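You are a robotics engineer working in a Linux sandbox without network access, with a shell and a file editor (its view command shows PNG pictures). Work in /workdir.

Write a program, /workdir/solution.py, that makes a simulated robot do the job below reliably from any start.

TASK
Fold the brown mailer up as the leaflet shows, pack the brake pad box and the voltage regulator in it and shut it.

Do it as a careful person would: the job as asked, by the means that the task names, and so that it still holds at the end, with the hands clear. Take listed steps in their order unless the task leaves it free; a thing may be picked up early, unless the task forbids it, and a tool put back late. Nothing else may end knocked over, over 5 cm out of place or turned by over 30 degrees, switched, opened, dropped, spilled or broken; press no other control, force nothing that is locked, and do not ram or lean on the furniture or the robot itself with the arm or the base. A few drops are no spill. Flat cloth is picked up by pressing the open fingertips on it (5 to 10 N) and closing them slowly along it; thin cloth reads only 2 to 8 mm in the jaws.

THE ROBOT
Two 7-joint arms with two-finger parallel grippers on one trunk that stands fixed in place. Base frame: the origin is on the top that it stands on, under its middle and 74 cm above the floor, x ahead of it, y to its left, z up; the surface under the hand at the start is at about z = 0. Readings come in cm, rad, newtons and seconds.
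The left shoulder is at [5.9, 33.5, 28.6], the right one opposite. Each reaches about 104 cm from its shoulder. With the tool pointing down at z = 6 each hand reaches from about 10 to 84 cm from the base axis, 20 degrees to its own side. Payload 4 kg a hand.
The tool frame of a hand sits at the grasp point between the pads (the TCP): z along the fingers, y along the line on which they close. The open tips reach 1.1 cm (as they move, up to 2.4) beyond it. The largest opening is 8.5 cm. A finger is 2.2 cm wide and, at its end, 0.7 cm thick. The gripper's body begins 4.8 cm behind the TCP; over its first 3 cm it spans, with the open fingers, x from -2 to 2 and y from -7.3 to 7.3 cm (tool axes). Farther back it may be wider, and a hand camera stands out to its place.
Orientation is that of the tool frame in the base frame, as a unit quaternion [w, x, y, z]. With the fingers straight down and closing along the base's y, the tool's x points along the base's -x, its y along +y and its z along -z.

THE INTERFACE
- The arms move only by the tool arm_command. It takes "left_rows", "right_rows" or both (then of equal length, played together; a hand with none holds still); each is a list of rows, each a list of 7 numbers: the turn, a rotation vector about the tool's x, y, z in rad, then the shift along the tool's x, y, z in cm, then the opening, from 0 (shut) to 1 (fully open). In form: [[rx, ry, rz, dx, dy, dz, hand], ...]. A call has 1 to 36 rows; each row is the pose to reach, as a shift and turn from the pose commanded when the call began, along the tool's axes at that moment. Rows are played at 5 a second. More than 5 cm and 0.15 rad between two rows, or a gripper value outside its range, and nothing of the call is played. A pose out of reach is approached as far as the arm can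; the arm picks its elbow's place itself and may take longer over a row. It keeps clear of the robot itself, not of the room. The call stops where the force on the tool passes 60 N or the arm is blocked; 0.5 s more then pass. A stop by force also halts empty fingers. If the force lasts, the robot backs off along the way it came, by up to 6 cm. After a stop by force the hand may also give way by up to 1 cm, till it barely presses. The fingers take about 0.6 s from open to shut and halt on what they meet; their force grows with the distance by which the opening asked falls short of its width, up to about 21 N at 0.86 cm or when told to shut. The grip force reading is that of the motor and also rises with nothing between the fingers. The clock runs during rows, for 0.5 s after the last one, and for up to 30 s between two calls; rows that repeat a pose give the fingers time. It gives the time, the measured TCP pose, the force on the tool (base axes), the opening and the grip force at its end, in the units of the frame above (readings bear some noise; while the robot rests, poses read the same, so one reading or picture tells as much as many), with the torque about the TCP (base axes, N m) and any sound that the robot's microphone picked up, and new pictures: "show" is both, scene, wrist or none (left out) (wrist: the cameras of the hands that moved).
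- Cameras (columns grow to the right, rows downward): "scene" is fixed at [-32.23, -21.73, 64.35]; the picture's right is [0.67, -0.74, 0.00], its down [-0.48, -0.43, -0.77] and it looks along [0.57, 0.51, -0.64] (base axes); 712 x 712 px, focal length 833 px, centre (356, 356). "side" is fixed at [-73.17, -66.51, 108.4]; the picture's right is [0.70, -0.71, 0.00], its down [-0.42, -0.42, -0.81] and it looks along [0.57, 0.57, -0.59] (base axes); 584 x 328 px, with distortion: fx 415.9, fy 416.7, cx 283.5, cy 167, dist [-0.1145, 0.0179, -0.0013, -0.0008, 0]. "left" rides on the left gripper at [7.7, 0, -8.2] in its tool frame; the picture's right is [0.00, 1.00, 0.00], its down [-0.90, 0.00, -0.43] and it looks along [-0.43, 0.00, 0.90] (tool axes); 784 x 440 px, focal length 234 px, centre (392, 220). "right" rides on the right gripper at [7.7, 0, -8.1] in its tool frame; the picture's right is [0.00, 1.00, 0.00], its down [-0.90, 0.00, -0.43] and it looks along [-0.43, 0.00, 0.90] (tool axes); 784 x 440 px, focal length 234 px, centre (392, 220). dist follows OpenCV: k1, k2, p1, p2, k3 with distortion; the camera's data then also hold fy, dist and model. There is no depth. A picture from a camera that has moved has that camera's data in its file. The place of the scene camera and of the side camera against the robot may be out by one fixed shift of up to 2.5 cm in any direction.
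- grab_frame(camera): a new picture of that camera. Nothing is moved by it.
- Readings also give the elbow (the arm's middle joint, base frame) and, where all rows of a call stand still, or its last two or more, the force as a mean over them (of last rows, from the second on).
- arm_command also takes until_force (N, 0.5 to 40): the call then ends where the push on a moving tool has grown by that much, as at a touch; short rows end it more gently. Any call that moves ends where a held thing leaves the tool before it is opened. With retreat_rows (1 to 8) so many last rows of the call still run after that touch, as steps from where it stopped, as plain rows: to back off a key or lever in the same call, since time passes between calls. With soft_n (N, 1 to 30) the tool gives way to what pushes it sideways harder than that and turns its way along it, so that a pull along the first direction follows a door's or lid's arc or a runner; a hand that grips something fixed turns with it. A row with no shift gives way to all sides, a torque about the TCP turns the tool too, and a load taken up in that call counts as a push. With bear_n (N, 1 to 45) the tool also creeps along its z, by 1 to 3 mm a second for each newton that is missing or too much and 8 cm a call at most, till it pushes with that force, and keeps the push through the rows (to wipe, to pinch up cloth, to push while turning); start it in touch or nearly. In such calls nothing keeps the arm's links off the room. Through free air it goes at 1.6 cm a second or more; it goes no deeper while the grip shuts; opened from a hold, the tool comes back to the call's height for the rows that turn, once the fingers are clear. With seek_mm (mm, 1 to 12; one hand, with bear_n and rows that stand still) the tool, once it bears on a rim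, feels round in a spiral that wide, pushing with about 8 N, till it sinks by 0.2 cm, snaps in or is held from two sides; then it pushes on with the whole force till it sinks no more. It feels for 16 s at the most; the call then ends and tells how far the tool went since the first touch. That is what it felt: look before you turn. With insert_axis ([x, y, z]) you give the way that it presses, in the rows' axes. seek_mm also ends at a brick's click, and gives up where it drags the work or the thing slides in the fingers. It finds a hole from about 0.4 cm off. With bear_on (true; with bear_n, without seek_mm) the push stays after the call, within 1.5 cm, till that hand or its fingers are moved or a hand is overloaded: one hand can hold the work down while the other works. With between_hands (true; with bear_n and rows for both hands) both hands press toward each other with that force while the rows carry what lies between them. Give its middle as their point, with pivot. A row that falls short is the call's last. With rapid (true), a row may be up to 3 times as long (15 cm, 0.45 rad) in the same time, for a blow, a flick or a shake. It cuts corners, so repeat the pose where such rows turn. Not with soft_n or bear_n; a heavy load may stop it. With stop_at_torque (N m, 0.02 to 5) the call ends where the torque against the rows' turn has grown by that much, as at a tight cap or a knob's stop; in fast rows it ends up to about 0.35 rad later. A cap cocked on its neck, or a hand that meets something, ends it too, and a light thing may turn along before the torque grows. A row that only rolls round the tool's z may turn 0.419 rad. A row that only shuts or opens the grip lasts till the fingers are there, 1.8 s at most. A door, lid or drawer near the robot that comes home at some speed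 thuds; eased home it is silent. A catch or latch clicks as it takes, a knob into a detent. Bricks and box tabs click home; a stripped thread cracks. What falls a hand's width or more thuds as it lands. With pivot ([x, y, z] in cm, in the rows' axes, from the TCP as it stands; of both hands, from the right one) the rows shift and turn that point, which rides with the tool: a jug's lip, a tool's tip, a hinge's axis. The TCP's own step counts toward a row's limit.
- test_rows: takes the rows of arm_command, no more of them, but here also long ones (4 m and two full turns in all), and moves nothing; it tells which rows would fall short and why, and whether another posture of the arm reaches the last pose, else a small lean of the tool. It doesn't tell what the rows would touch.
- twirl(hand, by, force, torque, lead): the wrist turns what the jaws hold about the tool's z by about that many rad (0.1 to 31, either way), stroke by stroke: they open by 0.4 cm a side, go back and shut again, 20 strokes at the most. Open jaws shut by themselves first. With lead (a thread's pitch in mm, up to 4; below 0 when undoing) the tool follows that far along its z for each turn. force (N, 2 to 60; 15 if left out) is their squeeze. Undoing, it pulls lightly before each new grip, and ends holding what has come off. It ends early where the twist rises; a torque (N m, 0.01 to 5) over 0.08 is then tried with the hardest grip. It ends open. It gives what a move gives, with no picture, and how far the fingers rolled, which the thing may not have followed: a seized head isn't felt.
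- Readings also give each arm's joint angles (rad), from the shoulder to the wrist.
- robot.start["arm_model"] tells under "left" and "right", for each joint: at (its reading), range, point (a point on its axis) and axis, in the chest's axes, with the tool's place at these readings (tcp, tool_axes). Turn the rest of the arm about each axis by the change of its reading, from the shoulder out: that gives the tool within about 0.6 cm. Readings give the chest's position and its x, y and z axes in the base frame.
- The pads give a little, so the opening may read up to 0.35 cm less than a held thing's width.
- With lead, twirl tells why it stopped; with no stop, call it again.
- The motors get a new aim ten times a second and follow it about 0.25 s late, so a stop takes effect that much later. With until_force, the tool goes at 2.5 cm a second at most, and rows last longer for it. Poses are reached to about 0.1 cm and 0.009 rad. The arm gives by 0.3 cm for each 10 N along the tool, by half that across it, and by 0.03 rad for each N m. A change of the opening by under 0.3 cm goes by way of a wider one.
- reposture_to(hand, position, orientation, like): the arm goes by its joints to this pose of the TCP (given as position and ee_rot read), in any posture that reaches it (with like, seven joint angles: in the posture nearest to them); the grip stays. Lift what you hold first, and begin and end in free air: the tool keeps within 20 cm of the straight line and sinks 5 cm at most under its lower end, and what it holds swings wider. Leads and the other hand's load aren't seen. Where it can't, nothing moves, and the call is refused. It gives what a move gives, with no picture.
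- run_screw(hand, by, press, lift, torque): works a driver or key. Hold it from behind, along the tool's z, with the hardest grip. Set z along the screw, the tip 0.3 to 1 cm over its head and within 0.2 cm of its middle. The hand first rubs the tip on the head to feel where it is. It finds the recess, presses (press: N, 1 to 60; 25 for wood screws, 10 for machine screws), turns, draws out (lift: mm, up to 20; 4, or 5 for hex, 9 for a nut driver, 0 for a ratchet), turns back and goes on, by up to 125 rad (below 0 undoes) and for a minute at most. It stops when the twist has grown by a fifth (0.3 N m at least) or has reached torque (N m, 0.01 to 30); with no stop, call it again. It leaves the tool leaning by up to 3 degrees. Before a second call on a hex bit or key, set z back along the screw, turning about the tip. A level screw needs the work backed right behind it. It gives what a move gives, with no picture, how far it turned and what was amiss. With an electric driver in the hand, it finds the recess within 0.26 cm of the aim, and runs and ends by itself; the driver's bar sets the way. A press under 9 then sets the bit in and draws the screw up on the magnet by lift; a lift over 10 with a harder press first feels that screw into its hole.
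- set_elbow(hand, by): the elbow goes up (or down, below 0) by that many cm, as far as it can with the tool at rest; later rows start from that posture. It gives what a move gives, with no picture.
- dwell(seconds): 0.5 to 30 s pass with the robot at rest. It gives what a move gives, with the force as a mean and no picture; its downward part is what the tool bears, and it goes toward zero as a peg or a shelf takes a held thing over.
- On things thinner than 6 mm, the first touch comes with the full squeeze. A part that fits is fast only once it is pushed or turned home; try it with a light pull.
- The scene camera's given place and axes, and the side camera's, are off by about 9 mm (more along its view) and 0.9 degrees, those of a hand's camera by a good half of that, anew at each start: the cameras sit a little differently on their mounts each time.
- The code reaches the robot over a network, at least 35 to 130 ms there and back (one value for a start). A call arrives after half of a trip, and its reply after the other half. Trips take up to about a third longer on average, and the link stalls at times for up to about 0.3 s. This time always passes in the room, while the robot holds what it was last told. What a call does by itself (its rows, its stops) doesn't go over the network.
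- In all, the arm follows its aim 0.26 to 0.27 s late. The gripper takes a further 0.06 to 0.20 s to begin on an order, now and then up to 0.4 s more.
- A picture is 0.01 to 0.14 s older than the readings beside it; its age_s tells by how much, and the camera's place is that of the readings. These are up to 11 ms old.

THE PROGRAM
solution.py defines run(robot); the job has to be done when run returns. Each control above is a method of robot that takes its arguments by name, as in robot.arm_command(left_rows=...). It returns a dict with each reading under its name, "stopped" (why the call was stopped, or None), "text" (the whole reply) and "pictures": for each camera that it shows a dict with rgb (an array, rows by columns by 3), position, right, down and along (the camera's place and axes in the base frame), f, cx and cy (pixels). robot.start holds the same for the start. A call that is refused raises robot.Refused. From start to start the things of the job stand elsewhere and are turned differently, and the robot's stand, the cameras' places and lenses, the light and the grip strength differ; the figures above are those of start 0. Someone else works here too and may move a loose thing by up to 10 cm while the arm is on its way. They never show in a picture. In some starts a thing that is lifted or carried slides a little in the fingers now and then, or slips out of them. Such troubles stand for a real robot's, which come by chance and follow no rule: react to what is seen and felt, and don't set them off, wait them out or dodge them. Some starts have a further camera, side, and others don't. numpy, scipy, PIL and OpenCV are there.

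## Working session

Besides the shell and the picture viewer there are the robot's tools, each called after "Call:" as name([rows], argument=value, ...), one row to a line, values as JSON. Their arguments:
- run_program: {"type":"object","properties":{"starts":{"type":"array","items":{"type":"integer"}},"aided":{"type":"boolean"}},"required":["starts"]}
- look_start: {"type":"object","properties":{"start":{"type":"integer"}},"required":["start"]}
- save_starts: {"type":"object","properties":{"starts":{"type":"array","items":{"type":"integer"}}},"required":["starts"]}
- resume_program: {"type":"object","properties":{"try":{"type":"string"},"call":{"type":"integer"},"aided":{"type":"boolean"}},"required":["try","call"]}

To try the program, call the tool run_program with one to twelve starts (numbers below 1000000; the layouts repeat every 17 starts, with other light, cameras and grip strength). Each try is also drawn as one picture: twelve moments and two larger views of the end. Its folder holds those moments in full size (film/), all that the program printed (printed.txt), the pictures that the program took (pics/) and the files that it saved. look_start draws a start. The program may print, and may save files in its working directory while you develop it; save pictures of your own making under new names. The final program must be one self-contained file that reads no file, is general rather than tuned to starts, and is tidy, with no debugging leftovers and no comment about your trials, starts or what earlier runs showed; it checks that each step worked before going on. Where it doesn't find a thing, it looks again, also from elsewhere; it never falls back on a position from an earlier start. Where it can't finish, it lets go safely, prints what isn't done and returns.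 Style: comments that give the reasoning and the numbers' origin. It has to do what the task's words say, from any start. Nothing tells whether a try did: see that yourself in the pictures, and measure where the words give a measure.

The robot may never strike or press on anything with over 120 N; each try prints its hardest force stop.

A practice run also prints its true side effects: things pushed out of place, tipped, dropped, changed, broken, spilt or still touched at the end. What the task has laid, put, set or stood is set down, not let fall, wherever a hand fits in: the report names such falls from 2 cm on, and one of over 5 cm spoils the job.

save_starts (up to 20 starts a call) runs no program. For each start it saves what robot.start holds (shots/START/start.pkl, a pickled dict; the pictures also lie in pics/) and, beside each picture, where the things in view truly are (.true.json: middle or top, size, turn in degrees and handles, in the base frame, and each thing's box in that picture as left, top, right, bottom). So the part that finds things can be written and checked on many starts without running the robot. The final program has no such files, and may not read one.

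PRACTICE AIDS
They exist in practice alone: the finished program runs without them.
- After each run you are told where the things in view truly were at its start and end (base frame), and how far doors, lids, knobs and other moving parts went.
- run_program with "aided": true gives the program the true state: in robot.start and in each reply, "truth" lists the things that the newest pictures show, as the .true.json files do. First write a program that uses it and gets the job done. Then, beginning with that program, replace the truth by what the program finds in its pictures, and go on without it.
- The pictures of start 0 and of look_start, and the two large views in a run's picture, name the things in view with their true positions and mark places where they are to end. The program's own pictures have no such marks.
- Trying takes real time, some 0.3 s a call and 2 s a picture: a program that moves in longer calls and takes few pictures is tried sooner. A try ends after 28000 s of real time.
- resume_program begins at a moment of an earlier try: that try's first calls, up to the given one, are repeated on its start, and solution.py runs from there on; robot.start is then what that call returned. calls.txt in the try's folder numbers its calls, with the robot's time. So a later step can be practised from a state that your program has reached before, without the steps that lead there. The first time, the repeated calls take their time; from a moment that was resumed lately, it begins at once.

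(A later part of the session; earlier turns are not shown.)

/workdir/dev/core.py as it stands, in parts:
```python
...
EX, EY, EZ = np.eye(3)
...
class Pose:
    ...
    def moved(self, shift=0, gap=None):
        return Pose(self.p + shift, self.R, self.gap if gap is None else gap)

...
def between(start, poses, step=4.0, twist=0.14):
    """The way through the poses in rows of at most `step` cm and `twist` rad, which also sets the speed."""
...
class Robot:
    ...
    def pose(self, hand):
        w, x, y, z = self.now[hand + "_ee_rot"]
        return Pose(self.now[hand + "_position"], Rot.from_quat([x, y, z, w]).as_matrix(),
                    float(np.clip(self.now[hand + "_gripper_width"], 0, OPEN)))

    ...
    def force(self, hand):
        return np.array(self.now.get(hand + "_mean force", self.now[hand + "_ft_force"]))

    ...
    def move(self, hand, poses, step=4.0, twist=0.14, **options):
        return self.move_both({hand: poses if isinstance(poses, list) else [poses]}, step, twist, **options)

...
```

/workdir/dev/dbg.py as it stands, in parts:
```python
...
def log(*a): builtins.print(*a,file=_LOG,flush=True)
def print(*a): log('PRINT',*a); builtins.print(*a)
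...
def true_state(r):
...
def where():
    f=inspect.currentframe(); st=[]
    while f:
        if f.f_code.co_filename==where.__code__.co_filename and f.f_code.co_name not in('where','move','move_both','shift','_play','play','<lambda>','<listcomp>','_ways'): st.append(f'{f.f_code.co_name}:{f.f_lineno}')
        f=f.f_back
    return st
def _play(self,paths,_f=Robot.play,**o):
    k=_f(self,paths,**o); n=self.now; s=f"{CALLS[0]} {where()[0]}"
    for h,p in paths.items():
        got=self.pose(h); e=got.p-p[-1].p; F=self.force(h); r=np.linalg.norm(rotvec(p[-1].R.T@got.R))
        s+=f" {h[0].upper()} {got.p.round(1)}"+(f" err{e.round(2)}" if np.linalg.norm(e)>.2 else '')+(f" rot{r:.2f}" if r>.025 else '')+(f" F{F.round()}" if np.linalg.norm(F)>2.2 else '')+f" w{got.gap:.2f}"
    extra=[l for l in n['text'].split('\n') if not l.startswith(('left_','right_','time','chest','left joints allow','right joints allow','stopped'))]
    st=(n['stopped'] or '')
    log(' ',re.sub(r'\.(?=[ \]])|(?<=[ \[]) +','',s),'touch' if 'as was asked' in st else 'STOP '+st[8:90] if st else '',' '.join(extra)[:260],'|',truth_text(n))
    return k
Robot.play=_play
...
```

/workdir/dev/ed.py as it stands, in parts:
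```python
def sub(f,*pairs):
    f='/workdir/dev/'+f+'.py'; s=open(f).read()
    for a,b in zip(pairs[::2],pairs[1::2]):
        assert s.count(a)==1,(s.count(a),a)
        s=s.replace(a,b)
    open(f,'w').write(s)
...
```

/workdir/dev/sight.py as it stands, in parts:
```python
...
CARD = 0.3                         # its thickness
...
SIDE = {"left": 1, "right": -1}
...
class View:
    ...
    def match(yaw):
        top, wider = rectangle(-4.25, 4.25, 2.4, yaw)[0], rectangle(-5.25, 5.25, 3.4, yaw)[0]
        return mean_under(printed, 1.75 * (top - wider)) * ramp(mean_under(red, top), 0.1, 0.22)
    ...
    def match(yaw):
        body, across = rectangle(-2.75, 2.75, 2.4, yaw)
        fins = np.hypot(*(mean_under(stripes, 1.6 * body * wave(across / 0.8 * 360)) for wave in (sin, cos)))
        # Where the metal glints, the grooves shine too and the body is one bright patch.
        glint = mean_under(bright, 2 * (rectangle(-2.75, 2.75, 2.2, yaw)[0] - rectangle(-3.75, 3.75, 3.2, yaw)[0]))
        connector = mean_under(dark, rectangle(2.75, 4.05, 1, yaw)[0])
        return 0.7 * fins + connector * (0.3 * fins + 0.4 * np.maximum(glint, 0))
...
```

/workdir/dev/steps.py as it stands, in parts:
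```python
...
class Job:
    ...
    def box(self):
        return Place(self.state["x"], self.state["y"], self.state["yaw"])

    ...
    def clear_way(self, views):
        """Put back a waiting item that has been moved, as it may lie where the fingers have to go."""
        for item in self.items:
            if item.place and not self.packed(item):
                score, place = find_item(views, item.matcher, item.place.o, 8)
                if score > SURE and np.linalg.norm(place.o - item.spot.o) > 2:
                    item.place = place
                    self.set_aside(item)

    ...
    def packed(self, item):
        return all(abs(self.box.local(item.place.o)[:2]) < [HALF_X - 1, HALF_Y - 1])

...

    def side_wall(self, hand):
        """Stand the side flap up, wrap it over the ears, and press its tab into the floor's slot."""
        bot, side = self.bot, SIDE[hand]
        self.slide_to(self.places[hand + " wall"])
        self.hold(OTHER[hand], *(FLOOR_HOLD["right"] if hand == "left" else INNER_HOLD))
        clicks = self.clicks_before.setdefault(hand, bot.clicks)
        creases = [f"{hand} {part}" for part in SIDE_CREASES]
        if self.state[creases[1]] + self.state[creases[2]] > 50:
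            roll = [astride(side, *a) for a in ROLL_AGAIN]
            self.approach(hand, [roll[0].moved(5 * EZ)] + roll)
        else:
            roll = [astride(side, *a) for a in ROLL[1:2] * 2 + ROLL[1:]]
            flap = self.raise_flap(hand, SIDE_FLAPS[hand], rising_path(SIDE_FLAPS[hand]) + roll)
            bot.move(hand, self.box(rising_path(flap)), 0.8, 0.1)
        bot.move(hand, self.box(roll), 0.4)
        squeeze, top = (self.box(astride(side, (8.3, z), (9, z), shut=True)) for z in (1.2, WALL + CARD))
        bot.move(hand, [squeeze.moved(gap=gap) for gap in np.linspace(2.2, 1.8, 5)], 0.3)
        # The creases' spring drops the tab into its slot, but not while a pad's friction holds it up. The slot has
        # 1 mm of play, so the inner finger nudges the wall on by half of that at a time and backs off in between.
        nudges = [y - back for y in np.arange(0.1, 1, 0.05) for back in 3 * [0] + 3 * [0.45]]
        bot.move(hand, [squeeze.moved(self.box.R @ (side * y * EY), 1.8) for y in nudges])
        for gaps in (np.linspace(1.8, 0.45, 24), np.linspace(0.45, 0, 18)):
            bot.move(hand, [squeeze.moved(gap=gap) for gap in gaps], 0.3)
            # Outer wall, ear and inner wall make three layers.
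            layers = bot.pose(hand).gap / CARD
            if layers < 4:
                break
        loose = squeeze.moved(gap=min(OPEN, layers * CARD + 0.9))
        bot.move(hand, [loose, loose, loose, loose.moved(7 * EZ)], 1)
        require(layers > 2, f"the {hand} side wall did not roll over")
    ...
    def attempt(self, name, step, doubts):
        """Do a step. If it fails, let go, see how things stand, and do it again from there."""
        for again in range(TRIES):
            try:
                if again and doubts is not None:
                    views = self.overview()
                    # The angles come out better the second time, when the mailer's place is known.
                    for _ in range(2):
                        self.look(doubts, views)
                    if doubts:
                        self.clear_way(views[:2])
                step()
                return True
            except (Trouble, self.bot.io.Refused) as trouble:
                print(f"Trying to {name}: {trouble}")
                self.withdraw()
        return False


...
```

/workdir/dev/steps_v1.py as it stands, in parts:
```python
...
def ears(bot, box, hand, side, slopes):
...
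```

```bash
cd /workdir/dev; grep -h SURVEY ../runs/063_start80/log.txt ../runs/062_start80/log.txt ../runs/063_start97/log.txt; awk '/^STEP.*shut the lid/{p=1} p' ../runs/063_start80/log.txt | cut -c1-260 | awk '{print} /^PRINT/{n++; if(n==1) exit}'; sed -n 235,401p core.py
```

```text
  SURVEY 0.98 (11.6 16.5 -23) [0.05, -0.23, 0.25] stands (39.9 12.2 4) (32.8 -53.2 0) places (11.0 17.5 0) (28.3 17.5 0) (24.5 19.0 0) 0 (28.8 -4.4 209)>(34.3 -21.5 0)r (33.8 35.5 82)>(34.3 -11.5 0)r
  SURVEY 0.98 (11.6 16.5 -23) [0.06, -0.24, 0.26] stands (40.2 12.6 4) (33.2 -52.8 0) places (11.0 17.5 0) (28.3 17.5 0) (24.5 19.0 0) 0 (28.8 -4.4 209)>(34.3 -21.5 0)r (33.8 35.5 82)>(34.3 -11.5 0)r
  SURVEY 0.95 (11.4 16.6 -23) [-0.12, -0.1, 0.06] stands (39.7 12.4 4) (32.4 -53.0 0) places (11.0 17.5 0) (28.3 17.5 0) (24.5 19.0 0) 0 (28.5 -4.2 209)>(34.3 -21.5 0)r (33.8 35.8 82)>(34.3 -11.5 0)r
STEP 428 shut the lid 1178.4 2267
  429 park:355 R [33.1 -10.2 32 ] err[0.08 -0.2 -0.02] w5.52   | 
  431 travel:396 R [35.6 4.3 19.4] err[-0.18 0.04 0.08] w5.52   | box 24.5 19.9 -0
  434 LOOK q[0.9] 24.6 19.8 0 B=85 L=-23 T=3 ERR 0.11 -0.09 0.42 
  435 approach:1465 R [35.7 5.2 19.4] w5.52   | 
  436 take_tuck:1787 R [36.6 7.1 18.9] w5.52   | 
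  437 pinch:1499 R [36.6 13.1 18.8] w0.28   | box 24.5 19.9 0
  438 take_tuck:1793 R [32.5 13 20.2] w0.31   | box 24.4 19.8 1 B=88 L=-10 T=2
  439 travel:396 L [32.9 40.8 26 ] err[0.28 2.83 14.19] rot0.77 w0.00  left hand out of reach, approached as far as the arm can: row 15 (row 15: joint 6, 7 at its end (1 is at the shoulder); short by 0.2 cm and 0.07 rad) | 
PRINT Trying to shut the lid: the left arm does not reach its pose
    if not condition:
        raise Trouble(otherwise)


class Robot:
    """Moves the hands along poses in the base frame; `aim` is the pose that each hand was last told."""

    def __init__(self, robot):
        self.io, self.now = robot, robot.start
        self.arm = {h: Arm(robot.start["arm_model"][h], robot.start["chest position"]) for h in HANDS}
        self.aim = {h: self.pose(h) for h in HANDS}
        self.rest = REST
        self.site = None  # the surroundings, once they have been seen
        self.clicks = 0

    def pose(self, hand):
        w, x, y, z = self.now[hand + "_ee_rot"]
        return Pose(self.now[hand + "_position"], Rot.from_quat([x, y, z, w]).as_matrix(),
                    float(np.clip(self.now[hand + "_gripper_width"], 0, OPEN)))

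    def joints(self, hand):
        return np.array(self.now[hand + "_joint angles"])

    def force(self, hand):
        return np.array(self.now.get(hand + "_mean force", self.now[hand + "_ft_force"]))

    def balls(self, hand):
        """The whole arm as it stands."""
        joints = self.arm[hand].forward(self.joints(hand)[None])[2][0]
        return np.vstack([hand_balls(self.pose(hand)), chain(joints[1], joints[3], 6, 14),
                          chain(joints[3], joints[5], 5, 12)])

    def rows(self, hand, path):
        a = self.aim[hand]
        return [[*map(float, rotvec(a.R.T @ b.R)), *map(float, a.R.T @ (b.p - a.p)),
                 float(np.clip(b.gap / OPEN, 0, 1))] for b in path]

    def play(self, paths, **options):
        """One call. Gives the number of rows that were begun.

        Rows count from the commanded pose, which no reading tells, so `aim` follows it: after a stop, a press or
        a row that fell short, it is taken from where the hand is."""
        self.now = self.io.arm_command(**{h + "_rows": self.rows(h, p) for h, p in paths.items()}, **options)
        self.clicks += "click" in str(self.now.get("heard"))
        stopped = self.now["stopped"]
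        row = re.search(r"row (\d+)", stopped or "")
        for hand, path in paths.items():
            begun = min(len(path), int(row.group(1))) if row else len(path)
            got, last = self.pose(hand), path[begun - 1]
            if stopped and "now the measured" in stopped:
                last = got.moved(gap=last.gap)
            elif stopped:
                passed = between(self.aim[hand], path[:begun], 0.03)
                last = min(passed, key=got.distance)
                if np.linalg.norm(last.p - got.p) > 0.3:
                    last = got.moved(gap=last.gap)
            elif "bear_n" in options:
                last = got.moved(gap=last.gap)
            elif np.linalg.norm(last.p - got.p) > 0.25 and np.linalg.norm(self.force(hand)) < 2:
                last = Pose(got.p, last.R, last.gap)
            self.aim[hand] = last
        return begun

    def move_both(self, goals, step=4.0, twist=0.14, holding=False, **options):
        """Each hand goes through its poses. False if a touch that was asked for ended the move."""
        paths = {h: between(self.aim[h], g, step, twist) for h, g in goals.items()}
        while True:
            n = min(36, max(map(len, paths.values())))
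            begun = self.play({h: (p + p[-1:] * n)[:n] for h, p in paths.items()}, **options)
            stopped = self.now["stopped"] or ""
            if "as was asked" in stopped:
                return False
            # Card that slides between the pads as it folds also reads as a lost hold; that is no trouble.
            if stopped and (holding or "left the tool" not in stopped):
                raise Trouble(stopped)
            for hand, path in paths.items():
                if f"{hand} hand out of reach" in self.now["text"] and self.pose(hand).distance(path[:begun][-1]) > 1.5:
                    self.aim[hand] = self.pose(hand).moved(gap=self.aim[hand].gap)
                    raise Trouble(f"the {hand} arm does not reach its pose")
            done = begun - bool(stopped)
            paths = {h: between(self.aim[h], p[done:]) for h, p in paths.items() if p[done:]}
            if not paths:
                return True

    def move(self, hand, poses, step=4.0, twist=0.14, **options):
        return self.move_both({hand: poses if isinstance(poses, list) else [poses]}, step, twist, **options)

    def shift(self, hand, by, step=4.0, gap=None, **options):
        return self.move(hand, self.aim[hand].moved(by, gap), step, **options)

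    def lift(self, hand, by):
        """Rise from a press. The robot's aim lay below the reading by the arm's give, so it is read anew."""
        for _ in range(4):
            self.shift(hand, by * EZ, 1.0)
            if self.force(hand)[2] < 2.5:
                break
        self.aim[hand] = Pose(self.pose(hand).p, self.aim[hand].R, self.aim[hand].gap)

    def parked(self, hand, a):
        """Poses at the hand's resting place that follow well on `a`: swung round the shoulder, upright or not."""
        was, then = (p - self.arm[hand].points[1] for p in (a.back(WRIST).p, self.rest[hand]))
        swing = turn(EZ, np.degrees(np.arctan2(then[1], then[0]) - np.arctan2(was[1], was[0])))
        upright = Rot.align_vectors([-EZ], [a.R[:, 2]])[0].as_matrix() @ a.R
        return [Pose(self.rest[hand], R, a.gap) for R in (swing @ upright, a.R, swing @ a.R)]

    def tightness(self, start, end):
        """By how much the hand passes the surroundings closer than 1.5 cm; each cm counts as 0.1 rad of a joint."""
        return max(0, 1.5 - self.site.clearance(between(start, [start, end]))[0]) / 10 if self.site else 0

    def park(self, hand, gap=None):
        """Go straight up, and then to the resting place."""
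        def room(way):
            return min(0.03, self.arm[hand].postures([a] + way, self.joints(hand)[None])[1][0]) - self.tightness(*way)

        a = self.aim[hand]
        if np.linalg.norm(a.p - self.rest[hand]) < 1 and gap in (None, a.gap):
            return
        require(np.linalg.norm(self.aim[OTHER[hand]].p - self.rest[hand]) > 18, "the other hand is in the way")
        up, home = max(([a.lifted(z), home] for z in (CRUISE, 14) for home in self.parked(hand, a)), key=room)
        try:
            self.move(hand, [up, home.moved(gap=gap)])
        except Trouble:
            # The other arm may be in the way upward, or a joint at its end. Above the mailer's walls the straight
            # way will do, or else a swing of the whole arm.
            if self.now["stopped"] or self.pose(hand).p[2] < 9:
                raise
            try:
                self.move(hand, home)
            except Trouble:
                require(self.pose(hand).p[2] > 14 and self.take_posture(hand, [home]), f"the {hand} arm is stuck")
            self.shift(hand, 0, gap=gap)

    def ways(self, hand, poses):
        """Ways from the resting place through the poses, the best first: (room to the limits, home, joints there)."""
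        found = []
        for home in self.parked(hand, poses[0]):
            track, room = self.arm[hand].postures([home] + poses)
            # Room counts most; then come little travel of the joints and an upright elbow.
            cost = (-np.minimum(room, 0.35) + 0.01 * np.abs(track[:, 0] - self.joints(hand)).sum(1)
                    + 0.01 * np.abs(np.diff(track, axis=1)).sum((1, 2)) + 0.1 * np.abs(track[:, :, 2]).max(1))
            best = np.argmin(cost)
            found.append((cost[best] + self.tightness(home, poses[0]), room[best], home, track[best, 0]))
        return [way[1:] for way in sorted(found, key=lambda way: way[0])]

    def take_posture(self, hand, poses):
        """Swing to the resting place, into a posture that goes on through the poses. False if that is refused."""
        for _, home, joints in self.ways(hand, poses):
            x, y, z, w = Rot.from_matrix(home.R).as_quat()
            with suppress(self.io.Refused):
                self.now = self.io.reposture_to(hand=hand, position=home.p.tolist(), orientation=[w, x, y, z],
                                                like=joints.tolist())
                self.aim[hand] = (self.pose(hand) if self.now["stopped"] else home).moved(gap=self.aim[hand].gap)
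                return True
        return False

    def travel(self, hand, poses):
        """Go through free air to the first of the poses, in a posture that reaches them all."""
        first, over = poses[0], poses[0].lifted()
        self.park(hand, first.gap)
        self.take_posture(hand, [over] + poses)
        try:
            self.move(hand, [over, first])
        except Trouble:
            # Just short of its goal the hand may meet the other arm, which leaves more room lower down.
            if self.now["stopped"] or self.pose(hand).distance(over) > 6:
                raise
            self.move(hand, [self.aim[hand].moved((first.p - over.p) / 2), first])
```

```bash
cd /workdir/dev; cat > t21.py <<'E'
import sys,glob,re
for f in sorted(sum((glob.glob(f'/workdir/runs/{a}*/log.txt') for a in sys.argv[1:]),[])):
    last=0; step=''
    for l in open(f):
        if l.startswith('STEP'): step=' '.join(l.split()[2:-2]); last=int(l.split()[1])
        m=re.match(r'\s+(\d+) (\S+)',l)
        if m:
            n=int(m[1])
            if m[2].startswith('travel') and n==last+1 and not prev.startswith('travel'): print(f[14:26],step,l[:170].rstrip())
            last=n; prev=m[2]
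E
python3 t21.py 060 061 062 063; grep -n " L " ../runs/063_start80/log.txt | awk -F: '$1<470' | tail -32 | cut -c1-220; sed -n 435,442p ../runs/063_start80/calls.txt | cut -c1-300; ls ../runs/063_start80 | head -20
```

```text
060_start19/ look at the table   17 travel:360 L [30.9 72 20 ] w8.50   |
060_start19/ set the brake pad box aside   25 travel:360 R [29.9 -17 34 ] w8.50   |
060_start2/l look at the table   17 travel:360 L [31.2 70.5 20.1] err[0.18 0.5 0.14] w8.50   |
060_start2/l set the brake pad box aside   25 travel:360 R [33.3 7.7 31.8] err[2.82 -20.81 20.06] rot2.19 w8.50  right hand out of reach, approached as far as the arm can: row 1 (row 1: the arm would meet the ot
061_start19/ look at the table   17 travel:391 L [30.9 72 20 ] w8.50   |
061_start19/ set the brake pad box aside   25 travel:391 R [29.9 -17.9 34 ] w8.50   |
061_start2/l look at the table   17 travel:391 L [31 70.1 20.2] err[0 0.12 0.16] w8.50   |
061_start59/ set the voltage regulator aside   63 travel:391 L [30.1 33.9 19.9] w8.50   | box 9.8 16.9 27 volta [36.2 32.9 18. ] -91.0
063_start80/ shut the lid   439 travel:396 L [32.9 40.8 26 ] err[0.28 2.83 14.19] rot0.77 w0.00  left hand out of reach, approached as far as the arm can: row 15 (row 15: joint 6, 7 at its end (1
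063_start93/ set the voltage regulator aside   113 travel:396 L [33.7 42.7 12.1] err[-0.34 -0.07 0.29] w8.50   | box 9.8 16.9 27
225:  275 side_wall:1770 L [29.8 25.9 10.5] w0.00   | 
226:  276 side_wall:1771 L [29.7 26 9.1] err[-0.05 -0.02 0.84] w0.00 touch heard: click |  lT=83 lI=97
227:  277 side_wall:1772 L [29.7 25.9 8.9] F[-4 -2 18] w0.00   |  lT=95 lI=85
228:  278 lift:328 L [29.6 26.1 10.3] err[-0.07 0.15 -0.63] w0.00   | 
229:  279 park:355 L [34.1 47.7 32.2] err[0.08 -0.32 0.18] w0.00   | 
234:  284 travel:396 L [28.5 22.9 11 ] w0.00   | 
236:  288 approach:1465 L [28.6 23 10.9] w0.00   | 
237:  289 bear:1472 L [28.5 22.9 3.2] w0.00   | box 28.5 17.8 -1
238:  290 bear:1474 L [28.6 22.9 2.8] err[0.04 -0.07 -0.37] F[-3 -2 32] w0.00   | 
268:  322 lift:328 L [28.5 23 3.6] err[-0.09 0.1 -1.21] w0.00   | 
269:  323 park:355 L [34 48.2 32 ] err[0.05 0.23 -0.04] w0.00   | 
364:  439 travel:396 L [32.9 40.8 26 ] err[0.28 2.83 14.19] rot0.77 w0.00  left hand out of reach, approached as far as the arm can: row 15 (row 15: joint 6, 7 at its end (1 is at the shoulder); short by 0.2 cm and 0.07 
366:  440 park:355 L [34 48 32] w0.00   | 
373:  449 park:355 L [34 48 32] w8.50   | 
374:  451 travel:396 L [30 37 20.1] err[0.03 0.21 0.08] w8.50   | 
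375:  452 views_from:1191 L [30 37 20.1] err[0.03 0.19 0.07] w8.50   | 
376:  454 park:355 L [33.9 48.2 31.9] err[-0.06 0.21 -0.09] w8.50   | 
386:  466 park:355 L [33.9 48.2 31.9] err[-0.09 0.15 -0.1 ] w0.02   | box 24.5 19.7 -0
387:  468 travel:396 L [32.6 37.8 11.6] w0.02   | box 24.5 19.7 0
389:  472 approach:1465 L [32.7 37.8 11.8] w0.02   | 
390:  473 double_over:1719 L [28 32 12.7] w0.02   | box 23.8 19.4 1 tilt 1 L=-14 T=4 lW=52 brake [24.1 22.4  1.3] 2.0 volta [24.3 15.6  1.3] -179.0
391:  474 double_over:1720 L [30.6 26.3 12.2] w0.76   | box 24.6 19.6 0 L=-9 T=0 lW=172 brake [24.9 22.6  1.2] 2.0 volta [25.  15.7  1.2] -180.0
392:  475 double_over:1722 L [28.4 32.3 12.5] w6.03   | box 24.6 19.6 1 lW=94
393:  476 wings:1810 L [32.3 26.5 20 ] w2.95   | 
394:  477 pinch:1499 L [32.3 26.5 20 ] w0.30   | 
400:  483 _close:2081 L [21 26.5 12.9] F[-2 1 4] w0.32   | box 24.5 19.6 0 B=91 L=31 T=90
402:  484 let_go:1504 L [21 33.6 12.7] w1.81   | box 24.7 21.7 -12 L=6 T=45 brake [25.6 24.6  1.2] -11.0 volta [24.1 17.7  1.2] 168.0
403:  485 park:355 L [34.1 47.9 32.2] err[0.06 -0.08 0.25] w1.81   | box 24.7 21.7 -13
408:  492 park:355 L [34 48.1 31.8] err[0.05 0.1 -0.21] w8.50   | 
409:  494 travel:396 L [30.1 36.6 19.8] err[0.07 -0.07 -0.18] w8.50   | box 24.7 21.7 -12
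410:  495 views_from:1191 L [30.1 36.6 19.8] w8.50   | 
411:  497 park:355 L [33.9 48.2 31.9] err[-0.1 0.16 -0.14] w8.50   | box 24.7 21.7 -13
435 1193.9 s arm_command
436 1194.7 s arm_command
437 1199.3 s arm_command
438 1201.5 s arm_command
439 1205.5 s arm_command
440 1209.2 s arm_command
441 1211.6 s arm_command
442 1213.4 s arm_command
below0030.pkl
below0045.pkl
below0357.pkl
below0380.pkl
below0413.pkl
calls.txt
film
film.png
item0027.pkl
item0042.pkl
item0341.pkl
item0354.pkl
item0364.pkl
item0377.pkl
item0386.pkl
item0390.pkl
item0406.pkl
item0410.pkl
item0427.pkl
log.txt
```

```bash
cd /workdir/dev; mkdir -p bak63; cp core.py sight.py paths.py places.py steps.py bak63/; cat > /tmp/e.py <<'E'
from ed import *
sub('steps','''        # The creases' spring drops the tab into its slot, but not while a pad's friction holds it up. The slot has
        # 1 mm of play, so the inner finger nudges the wall on by half of that at a time and backs off in between.
        nudges = [y - back for y in np.arange(0.1, 1, 0.05) for back in 3 * [0] + 3 * [0.45]]
        bot.move(hand, [squeeze.moved(self.box.R @ (side * y * EY), 1.8) for y in nudges])
''','''        error = self.nudge_home(hand, squeeze)
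        squeeze, top = squeeze.moved(error), top.moved(error)
''',
'''    def side_wall(self, hand):
''','''    def nudge_home(self, hand, start):
        """Push the inner wall against the ears. Gives by how much the wall was felt off its expected place.

        The creases' spring drops the tab into its slot only if it comes to rest over it. The slot has 1 mm of play,
        so the inner finger goes on by half of that at a time, and backs off in between."""
        bot, outward = self.bot, self.box.R @ (SIDE[hand] * EY)
        for y in np.arange(0.1, 1.6, 0.05):
            bot.move(hand, [start.moved((y - back) * outward, 1.8) for back in 2 * [0.45] + 4 * [0]])
            # Spring and friction take up to 6 N once the wall hangs nearly straight.
            if y > 0.8 and bot.force(hand) @ outward < -8:
                break
        # At home the wall's inner face lies about one card inward of the start.
        error = (bot.pose(hand).p - start.p) @ outward - bot.pose(hand).gap / 2 + CARD
        bot.move(hand, start.moved(error * outward, 1.8), 0.04)
        return error * outward

    def side_wall(self, hand):
''',
'''            if item.place and not self.packed(item):
                score''','''            if item.place:
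                score''',
'''                    if doubts:
                        self.clear_way''','''                    if doubts and step != self.shut:
                        self.clear_way''')
E
PYTHONPATH=. python3 /tmp/e.py; grep -n "^CARD\|^GIVE\|^MID\|CARD =" core.py paths.py sight.py; sed -n 1,110p core.py; cat x2.py; cat B
```

```text
core.py:64:GIVE = 0.055  # cm by which arm and finger yield sideways for each N
sight.py:7:CARD = 0.3                         # its thickness
sight.py:8:MID = CARD / 2                     # the height of the creases' axes
"""Fold the mailer as its leaflet shows, pack the brake pad box and the voltage regulator, and shut it.

The mailer is modelled as rigid panels on springy creases. Fitting that model's outline to the pictures tells where
it lies and how far each crease is bent, and all paths of the hands are laid out in its frame. One hand holds while
the other folds. Each step is checked by sight, force, the fingers' gap or sound, and is done again if it failed.

Lengths are in cm, forces in N, and angles in degrees except for those of joints and rows, which are in rad.
"""
import re
from collections import namedtuple
from contextlib import suppress
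from dataclasses import dataclass, replace
from functools import partial
from itertools import pairwise, product

import cv2
import numpy as np
from scipy import ndimage
from scipy.spatial.distance import cdist
from scipy.spatial.transform import Rotation as Rot

HANDS = ("left", "right")
OTHER = {"left": "right", "right": "left"}
EX, EY, EZ = np.eye(3)
rad = np.radians


def vec(*v):
    return np.array(v, float)


def unit(v):
    return np.asarray(v, float) / np.linalg.norm(v)


def turn(axis, degrees):
    return Rot.from_rotvec(np.asarray(axis, float) * rad(degrees)).as_matrix()


def rotvec(R):
    return Rot.from_matrix(R).as_rotvec()


def sin(degrees):
    return np.sin(rad(degrees))


def cos(degrees):
    return np.cos(rad(degrees))


def down(camera_side):
    """Tool axes with the fingers straight down and the hand camera on the given side."""
    x = unit(camera_side)
    return np.column_stack([x, np.cross(-EZ, x), -EZ])


# ---------------------------------------------------------------------------------------------------------------
# The robot.

OPEN = 8.5    # the fingers' largest gap
FINGER = 1.1  # half a finger's width, and half the thickness of both when they are shut
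WRIST = 31    # from the TCP back to where the wrist bends
GIVE = 0.055  # cm by which arm and finger yield sideways for each N
CRUISE = 24   # the height at which the fingers clear the open lid
# Where the hands wait: out of each other's way, with their cameras looking down on the work.
REST = {"left": vec(34, 48, 32), "right": vec(33, -10, 32)}


def tip_length(gap):
    """How far the tips reach beyond the TCP: 1.1 when open and 2.4 when shut, as they swing on 5.715 cm links."""
    return np.sqrt(5.715 ** 2 - (gap / 2 - 0.62) ** 2) - 3.29


class Pose:
    """A hand's TCP `p`, its tool axes as the columns of `R`, and the gap between its fingers."""

    def __init__(self, p, R, gap):
        self.p, self.R, self.gap = np.asarray(p, float), R, gap

    def moved(self, shift=0, gap=None):
        return Pose(self.p + shift, self.R, self.gap if gap is None else gap)

    def distance(self, other):
        """A turn counts as its arc at the knuckles, 7 cm out."""
        return np.linalg.norm(self.p - other.p) + 5 * np.linalg.norm(self.R - other.R)

    def back(self, by):
        """Drawn back along the fingers."""
        return self.moved(-by * self.R[:, 2])

    def lifted(self, height=CRUISE):
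        return self.moved(EZ * max(0, height - self.p[2]))


def tip_at(point, R, gap, offset=(0, 0, 0)):
    """Pose that has the point `offset` from the middle between the fingertips at `point`."""
    return Pose(np.asarray(point, float) - offset - R[:, 2] * tip_length(gap), R, gap)


class Place:
    """A frame on the table. Calling it takes points and poses into the base frame, and `local` takes them back."""

    def __init__(self, x, y, yaw):
        self.x, self.y, self.yaw = x, y, yaw
        self.o, self.R = vec(x, y, 0), turn(EZ, yaw)

    def __call__(self, a):
        if isinstance(a, Pose):
            return Pose(self.o + self.R @ a.p, self.R @ a.R, a.gap)
TRIES=3
#!/usr/bin/env python3
# B [o] [from=RUN:CALL] [upto=text] : build ../solution.py with the development hooks
import sys,glob,base64,py_compile
d='/workdir/dev/'; s=''.join(open(d+f+'.py').read() for f in ('core','sight','paths','places','steps','dbg'))
for a in sys.argv[1:]:
    if a=='o': s+='OVERRIDE=True\n'
    elif a.startswith('upto='): s+=f'UPTO={a[5:]!r}\n'
    elif a.startswith('from='):
        r,c=a[5:].split(':'); s+=f"FROM={base64.b64encode(__import__('zlib').compress(open(f'/workdir/runs/{r}/step{int(c):04d}.pkl','rb').read()))!r}\n"
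    else: s+=open(d+a).read()
open('/workdir/solution.py','w').write(s); py_compile.compile('/workdir/solution.py',doraise=True)
```

```bash
cd /workdir/dev; python3 - <<'E'
s=open('dbg.py').read()
s=s.replace("""    st=(n['stopped'] or '')
""","""    st=(n['stopped'] or '')
    if where()[0].startswith(('side_wall','nudge_home')) and n.get('truth'): extra.append('OTI '+' '.join(str(true_state(n)[1].get(h[0]+c)) for c in 'OTI'))
""")
open('dbg.py','w').write(s)
E
./B x2.py; timeout 300 python3 mock.py 062_start80 | grep -v 'catch_edge\|lift_edge\|table\|front_wall\|IK 0\.' | tail -15
```

```text
579 close_lid:715<shut:749 | left robot 1.18 camera/base[21. 26. 13.]
580 close_lid:716<shut:749 | left robot 1.48 camera/base[21. 27. 13.]
582 close_lid:718<shut:749 | hands 1.24 link/link
583 close_lid:720<shut:749 | hands 1.28 link/link; right robot 1.65 forearm/mast[22. 19.  9.]
590 park:355<close_lid:725<shut:749 | right IK -0.07 [ 1.3  0.1  0.7  1.7  3.1 -1.3  0.4][ 33. -10.  32.]
591 park:355<travel:393<views_from:61 | right IK -0.66 [ 1.2  0.1  0.5  1.7  3.1 -1.3  0.4][ 33. -10.  32.]
-- again (5, 44)
640 close_lid:707<shut:749 | left robot 0.72 camera/base[22. 26. 15.]
647 close_lid:715<shut:749 | left robot 1.18 camera/base[21. 26. 13.]
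648 close_lid:716<shut:749 | left robot 1.48 camera/base[21. 27. 13.]
650 close_lid:718<shut:749 | hands 1.24 link/link
651 close_lid:720<shut:749 | hands 1.28 link/link; right robot 1.65 forearm/mast[22. 19.  9.]
658 park:355<close_lid:725<shut:749 | right IK -0.07 [ 1.3  0.1  0.7  1.7  3.1 -1.3  0.4][ 33. -10.  32.]
659 park:355<travel:393<views_from:61 | right IK -0.66 [ 1.2  0.1  0.5  1.7  3.1 -1.3  0.4][ 33. -10.  32.]
calls 676 time 1870
```

Call:
run_program(starts=[87,68,71,81,82,83,84,86,88,94,95,96], aided=true)

```text
start 87: the program ran to its end; ended at 1297 s after 497 calls; force stops 0; side effects: none; picture: runs/064_start87/film.png
truly, at the start (base frame, cm): brown mailer middle [16.2, 53.8, 0.2], turned -85.0 degrees; brake pad box middle [30.5, 28.6, 0.9], turned 98.0 degrees; brown mailer inside top [16.6, 53.8, 0.3], turned -85.0 degrees; voltage regulator middle [29.0, 73.3, 0.9], turned 155.0 degrees; brown mailer left inner wall middle [14.6, 72.6, 0.2], turned to -0.0 degrees (shut 90.0, open 0.0); brown mailer left wall top middle [14.9, 69.2, 0.2], turned to -0.0 degrees (shut 90.0, open 0.0); blue plug middle [23.2, 4.9, 0.7], turned -90.0 degrees; brown mailer left front ear middle [7.2, 63.8, 0.2], turned to -0.0 degrees (shut 90.0, open 0.0); blue plug middle [23.2, 10.1, 0.7], turned -90.0 degrees; brown mailer left outer wall middle [15.2, 65.7, 0.2], turned to -0.0 degrees (shut 90.0, open 0.0); red plug middle [23.2, 13.4, 0.7], turned -90.0 degrees; wiring chart middle [42.4, -22.0, 13.3], turned -90.0 degrees; red plug middle [23.2, 18.6, 0.7], turned -90.0 degrees; brown mailer left back ear middle [23.4, 65.2, 0.2], turned to 0.0 degrees (shut 90.0, open 0.0); brown mailer front wall middle [8.0, 53.1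, 0.2], turned to 0.0 degrees (shut 90.0, open 0.0); blue lead middle [11.5, 7.5, 0.3]
truly, at the end (base frame, cm): brown mailer middle [28.4, 53.0, 0.2], turned -78.0 degrees; brake pad box middle [50.2, 9.3, 0.9], turned 179.0 degrees; brown mailer inside top [28.8, 53.1, 0.3], turned -78.0 degrees; voltage regulator middle [30.9, 3.4, 0.9], turned -175.0 degrees; brown mailer tuck flap middle [37.9, 55.0, 18.5], turned to 1.6 degrees (shut 90.0, open 0.0); brown mailer left lid wing middle [33.3, 64.3, 11.1], turned to -0.2 degrees (shut 90.0, open 0.0); brown mailer lid middle [35.4, 54.5, 11.1], turned to -17.1 degrees (shut 90.0, open 0.0); brown mailer left wall top middle [26.6, 61.3, 6.4], turned to 93.1 degrees (shut 90.0, open 0.0); brown mailer left back ear middle [29.6, 62.0, 3.3], turned to 89.6 degrees (shut 90.0, open 0.0); brown mailer right lid wing middle [37.5, 44.7, 11.1], turned to 0.3 degrees (shut 90.0, open 0.0); brown mailer left outer wall middle [26.5, 61.7, 3.3], turned to 89.6 degrees (shut 90.0, open 0.0); brown mailer left inner wall middle [26.7, 61.0, 3.4], turned to 86.3 degrees (shut 90.0, open 0.0); brown mailer back wall middle [33.6, 54.1, 3.3], turned to 87.1 degrees (shut 90.0, open 0.0); brown mailer left front ear middle [23.8, 60.7, 3.2], turned to 89.5 degrees (shut 90.0, open 0.0); blue plug middle [23.2, 10.1, 0.7], turned -90.0 degrees; blue plug middle [23.2, 4.9, 0.7], turned -90.0 degrees
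truly, parts that move: brown mailer left inner wall turns from 90 (shut) to 0 (open) degrees: -0 at the start, -0 to 109.6 on the way, 86.3 at the end; brown mailer left wall top turns from 90 (shut) to 0 (open) degrees: -0 at the start, -0 to 94.8 on the way, 93.1 at the end; brown mailer left front ear turns from 90 (shut) to 0 (open) degrees: -0 at the start, -77.7 to 172 on the way, 89.5 at the end; brown mailer left outer wall turns from 90 (shut) to 0 (open) degrees: -0 at the start, -0 to 90.7 on the way, 89.6 at the end; brown mailer left back ear turns from 90 (shut) to 0 (open) degrees: 0 at the start, -43.9 to 172 on the way, 89.6 at the end; brown mailer front wall turns from 90 (shut) to 0 (open) degrees: 0 at the start, 0 to 161.2 on the way, 89.9 at the end; brown mailer right lid wing turns from 90 (shut) to 0 (open) degrees: 0 at the start, -0.1 to 1.4 on the way, 0.3 at the end; brown mailer lid turns from 90 (shut) to 0 (open) degrees: -0 at the start, -40.6 to 10.3 on the way, -17.1 at the end
Trying to pack the brake pad box: the brake pad box does not go in
Trying to pack the brake pad box: the right arm does not reach its pose
Trying to pack the brake pad box: the right arm does not reach its pose
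Not done: pack the brake pad box; pack the voltage regulator; shut the lid

start 68: the program ran to its end; ended at 1313 s after 503 calls; force stops 0; side effects: none; picture: runs/064_start68/film.png
truly, at the start (base frame, cm): brown mailer middle [7.5, 16.0, 0.2], turned -75.0 degrees; brake pad box middle [31.9, 4.4, 0.9], turned 8.0 degrees; brown mailer inside top [7.9, 16.1, 0.3], turned -75.0 degrees; voltage regulator middle [26.4, 46.7, 0.9], turned -15.0 degrees; mailer leaflet middle [49.9, 19.5, 13.3], turned -88.0 degrees; red plug middle [23.2, -6.4, 0.7], turned -90.0 degrees; brown mailer right lid wing middle [26.0, 10.5, 0.2], turned to 0.0 degrees (shut 90.0, open 0.0); red plug middle [23.2, -11.6, 0.7], turned -90.0 degrees; blue plug middle [23.2, -14.9, 0.7], turned -90.0 degrees; brown mailer right back ear middle [18.1, 7.7, 0.2], turned to 0.0 degrees (shut 90.0, open 0.0); brown mailer tuck flap middle [30.9, 22.2, 0.2], turned to -0.0 degrees (shut 90.0, open 0.0); blue plug middle [23.2, -20.1, 0.7], turned -90.0 degrees; brown mailer lid middle [23.4, 20.2, 0.2], turned to -0.0 degrees (shut 90.0, open 0.0); brown mailer right inner wall middle [12.3, -2.2, 0.2], turned to -0.0 degrees (shut 90.0, open 0.0); brown mailer right wall top middle [11.5, 1.0, 0.2], turned to -0.0 degrees (shut 90.0, open 0.0); brown mailer right outer wall middle [10.6, 4.4, 0.2], turned to -0.0 degrees (shut 90.0, open 0.0)
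truly, at the end (base frame, cm): brown mailer middle [24.3, 19.4, 0.2], turned -89.0 degrees; brake pad box middle [24.3, 23.0, 1.2], turned 2.0 degrees; brown mailer inside top [24.7, 19.4, 0.3], turned -89.0 degrees; voltage regulator middle [25.4, 15.7, 1.2], turned 2.0 degrees; red plug middle [23.2, -11.6, 0.7], turned -90.0 degrees; red plug middle [23.2, -6.4, 0.7], turned -89.0 degrees; blue plug middle [23.2, -14.9, 0.7], turned -90.0 degrees; brown mailer right wall top middle [24.5, 10.9, 6.4], turned to 91.8 degrees (shut 90.0, open 0.0); brown mailer left wall top middle [24.2, 27.9, 6.4], turned to 92.8 degrees (shut 90.0, open 0.0); blue plug middle [23.2, -20.1, 0.7], turned -90.0 degrees; brown mailer left back ear middle [27.0, 28.0, 3.1], turned to 89.5 degrees (shut 90.0, open 0.0); brown mailer right back ear middle [27.4, 10.9, 3.1], turned to 89.5 degrees (shut 90.0, open 0.0); brown mailer right outer wall middle [24.5, 10.5, 3.3], turned to 89.6 degrees (shut 90.0, open 0.0); brown mailer left outer wall middle [24.2, 28.2, 3.3], turned to 89.6 degrees (shut 90.0, open 0.0); brown mailer right inner wall middle [24.5, 11.2, 3.4], turned to 87.6 degrees (shut 90.0, open 0.0); brown mailer left lid wing middle [24.3, 26.9, 3.9], turned to 95.2 degrees (shut 90.0, open 0.0)
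truly, parts that move: brown mailer right lid wing turns from 90 (shut) to 0 (open) degrees: 0 at the start, -0.1 to 172 on the way, 101.2 at the end; brown mailer right back ear turns from 90 (shut) to 0 (open) degrees: 0 at the start, -75 to 172 on the way, 89.5 at the end; brown mailer tuck flap turns from 90 (shut) to 0 (open) degrees: -0 at the start, -28.4 to 110.1 on the way, 88 at the end; brown mailer lid turns from 90 (shut) to 0 (open) degrees: -0 at the start, -49 to 91.5 on the way, 91.4 at the end; brown mailer right inner wall turns from 90 (shut) to 0 (open) degrees: -0 at the start, -0.1 to 109.7 on the way, 87.6 at the end; brown mailer right wall top turns from 90 (shut) to 0 (open) degrees: -0 at the start, -0 to 92.1 on the way, 91.8 at the end; brown mailer right outer wall turns from 90 (shut) to 0 (open) degrees: -0 at the start, -0 to 90.7 on the way, 89.6 at the end; brown mailer left lid wing turns from 90 (shut) to 0 (open) degrees: 0 at the start, -0.1 to 172 on the way, 95.2 at the end
The mailer is folded, packed and shut.

start 71: the program ran to its end; ended at 1313 s after 516 calls; force stops 0; side effects: none; picture: runs/064_start71/film.png
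truly, at the start (base frame, cm): brown mailer middle [14.1, 16.5, 0.2], turned -109.0 degrees; brake pad box middle [20.5, -4.3, 0.9], turned 72.0 degrees; brown mailer inside top [14.5, 16.4, 0.3], turned -109.0 degrees; voltage regulator middle [40.7, 39.0, 0.9], turned 47.0 degrees; mailer leaflet middle [53.5, 8.3, 13.3], turned -87.0 degrees; brown mailer tuck flap middle [37.0, 8.7, 0.2], turned to -0.0 degrees (shut 90.0, open 0.0); brown mailer lid middle [29.7, 11.2, 0.2], turned to -0.0 degrees (shut 90.0, open 0.0); brown mailer right lid wing middle [26.4, 1.8, 0.2], turned to 0.0 degrees (shut 90.0, open 0.0); brown mailer left lid wing middle [32.9, 20.7, 0.2], turned to 0.0 degrees (shut 90.0, open 0.0); brown mailer back wall middle [22.0, 13.8, 0.2], turned to -0.0 degrees (shut 90.0, open 0.0); brown mailer right back ear middle [18.3, 3.7, 0.2], turned to 0.0 degrees (shut 90.0, open 0.0); brown mailer left back ear middle [25.3, 24.1, 0.2], turned to 0.0 degrees (shut 90.0, open 0.0); red plug middle [23.2, -11.4, 0.7], turned -90.0 degrees; red plug middle [23.2, -16.6, 0.7], turned -90.0 degrees; brown mailer right outer wall middle [10.2, 5.2, 0.2], turned to -0.0 degrees (shut 90.0, open 0.0); brown mailer left outer wall middle [18.0, 27.9, 0.2], turned to -0.0 degrees (shut 90.0, open 0.0)
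truly, at the end (base frame, cm): brown mailer middle [24.4, 18.9, 0.2], turned -89.0 degrees; brake pad box middle [24.8, 22.4, 1.2], turned -179.0 degrees; brown mailer inside top [24.8, 18.9, 0.3], turned -89.0 degrees; voltage regulator middle [25.7, 15.5, 1.2], turned 1.0 degrees; red plug middle [23.2, -11.4, 0.7], turned -90.0 degrees; red plug middle [23.2, -16.6, 0.7], turned -90.0 degrees; brown mailer right wall top middle [24.6, 10.4, 6.4], turned to 91.9 degrees (shut 90.0, open 0.0); blue plug middle [23.2, -19.9, 0.7], turned -90.0 degrees; brown mailer left wall top middle [24.2, 27.5, 6.4], turned to 93.4 degrees (shut 90.0, open 0.0); brown mailer right back ear middle [27.4, 10.5, 3.1], turned to 89.5 degrees (shut 90.0, open 0.0); mailer leaflet middle [53.5, 8.3, 13.3], turned -87.0 degrees; blue plug middle [23.2, -25.1, 0.7], turned -90.0 degrees; brown mailer right outer wall middle [24.6, 10.1, 3.3], turned to 89.6 degrees (shut 90.0, open 0.0); brown mailer left back ear middle [27.1, 27.5, 3.1], turned to 89.5 degrees (shut 90.0, open 0.0); brown mailer left outer wall middle [24.2, 27.8, 3.3], turned to 89.6 degrees (shut 90.0, open 0.0); brown mailer right inner wall middle [24.6, 10.8, 3.4], turned to 87.4 degrees (shut 90.0, open 0.0)
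truly, parts that move: brown mailer tuck flap turns from 90 (shut) to 0 (open) degrees: -0 at the start, -28.9 to 110.6 on the way, 88 at the end; brown mailer lid turns from 90 (shut) to 0 (open) degrees: -0 at the start, -44.9 to 91.5 on the way, 91.4 at the end; brown mailer right lid wing turns from 90 (shut) to 0 (open) degrees: 0 at the start, -0.3 to 172 on the way, 101.2 at the end; brown mailer left lid wing turns from 90 (shut) to 0 (open) degrees: 0 at the start, 0 to 172 on the way, 101.1 at the end; brown mailer back wall turns from 90 (shut) to 0 (open) degrees: -0 at the start, -0.1 to 157.6 on the way, 91.2 at the end; brown mailer right back ear turns from 90 (shut) to 0 (open) degrees: 0 at the start, -56.5 to 172 on the way, 89.5 at the end; brown mailer left back ear turns from 90 (shut) to 0 (open) degrees: 0 at the start, -56.5 to 172 on the way, 89.5 at the end; brown mailer right outer wall turns from 90 (shut) to 0 (open) degrees: -0 at the start, -0 to 90.7 on the way, 89.6 at the end
The mailer is folded, packed and shut.

start 81: the program ran to its end; ended at 1206 s after 461 calls; force stops 0; side effects: none; picture: runs/064_start81/film.png
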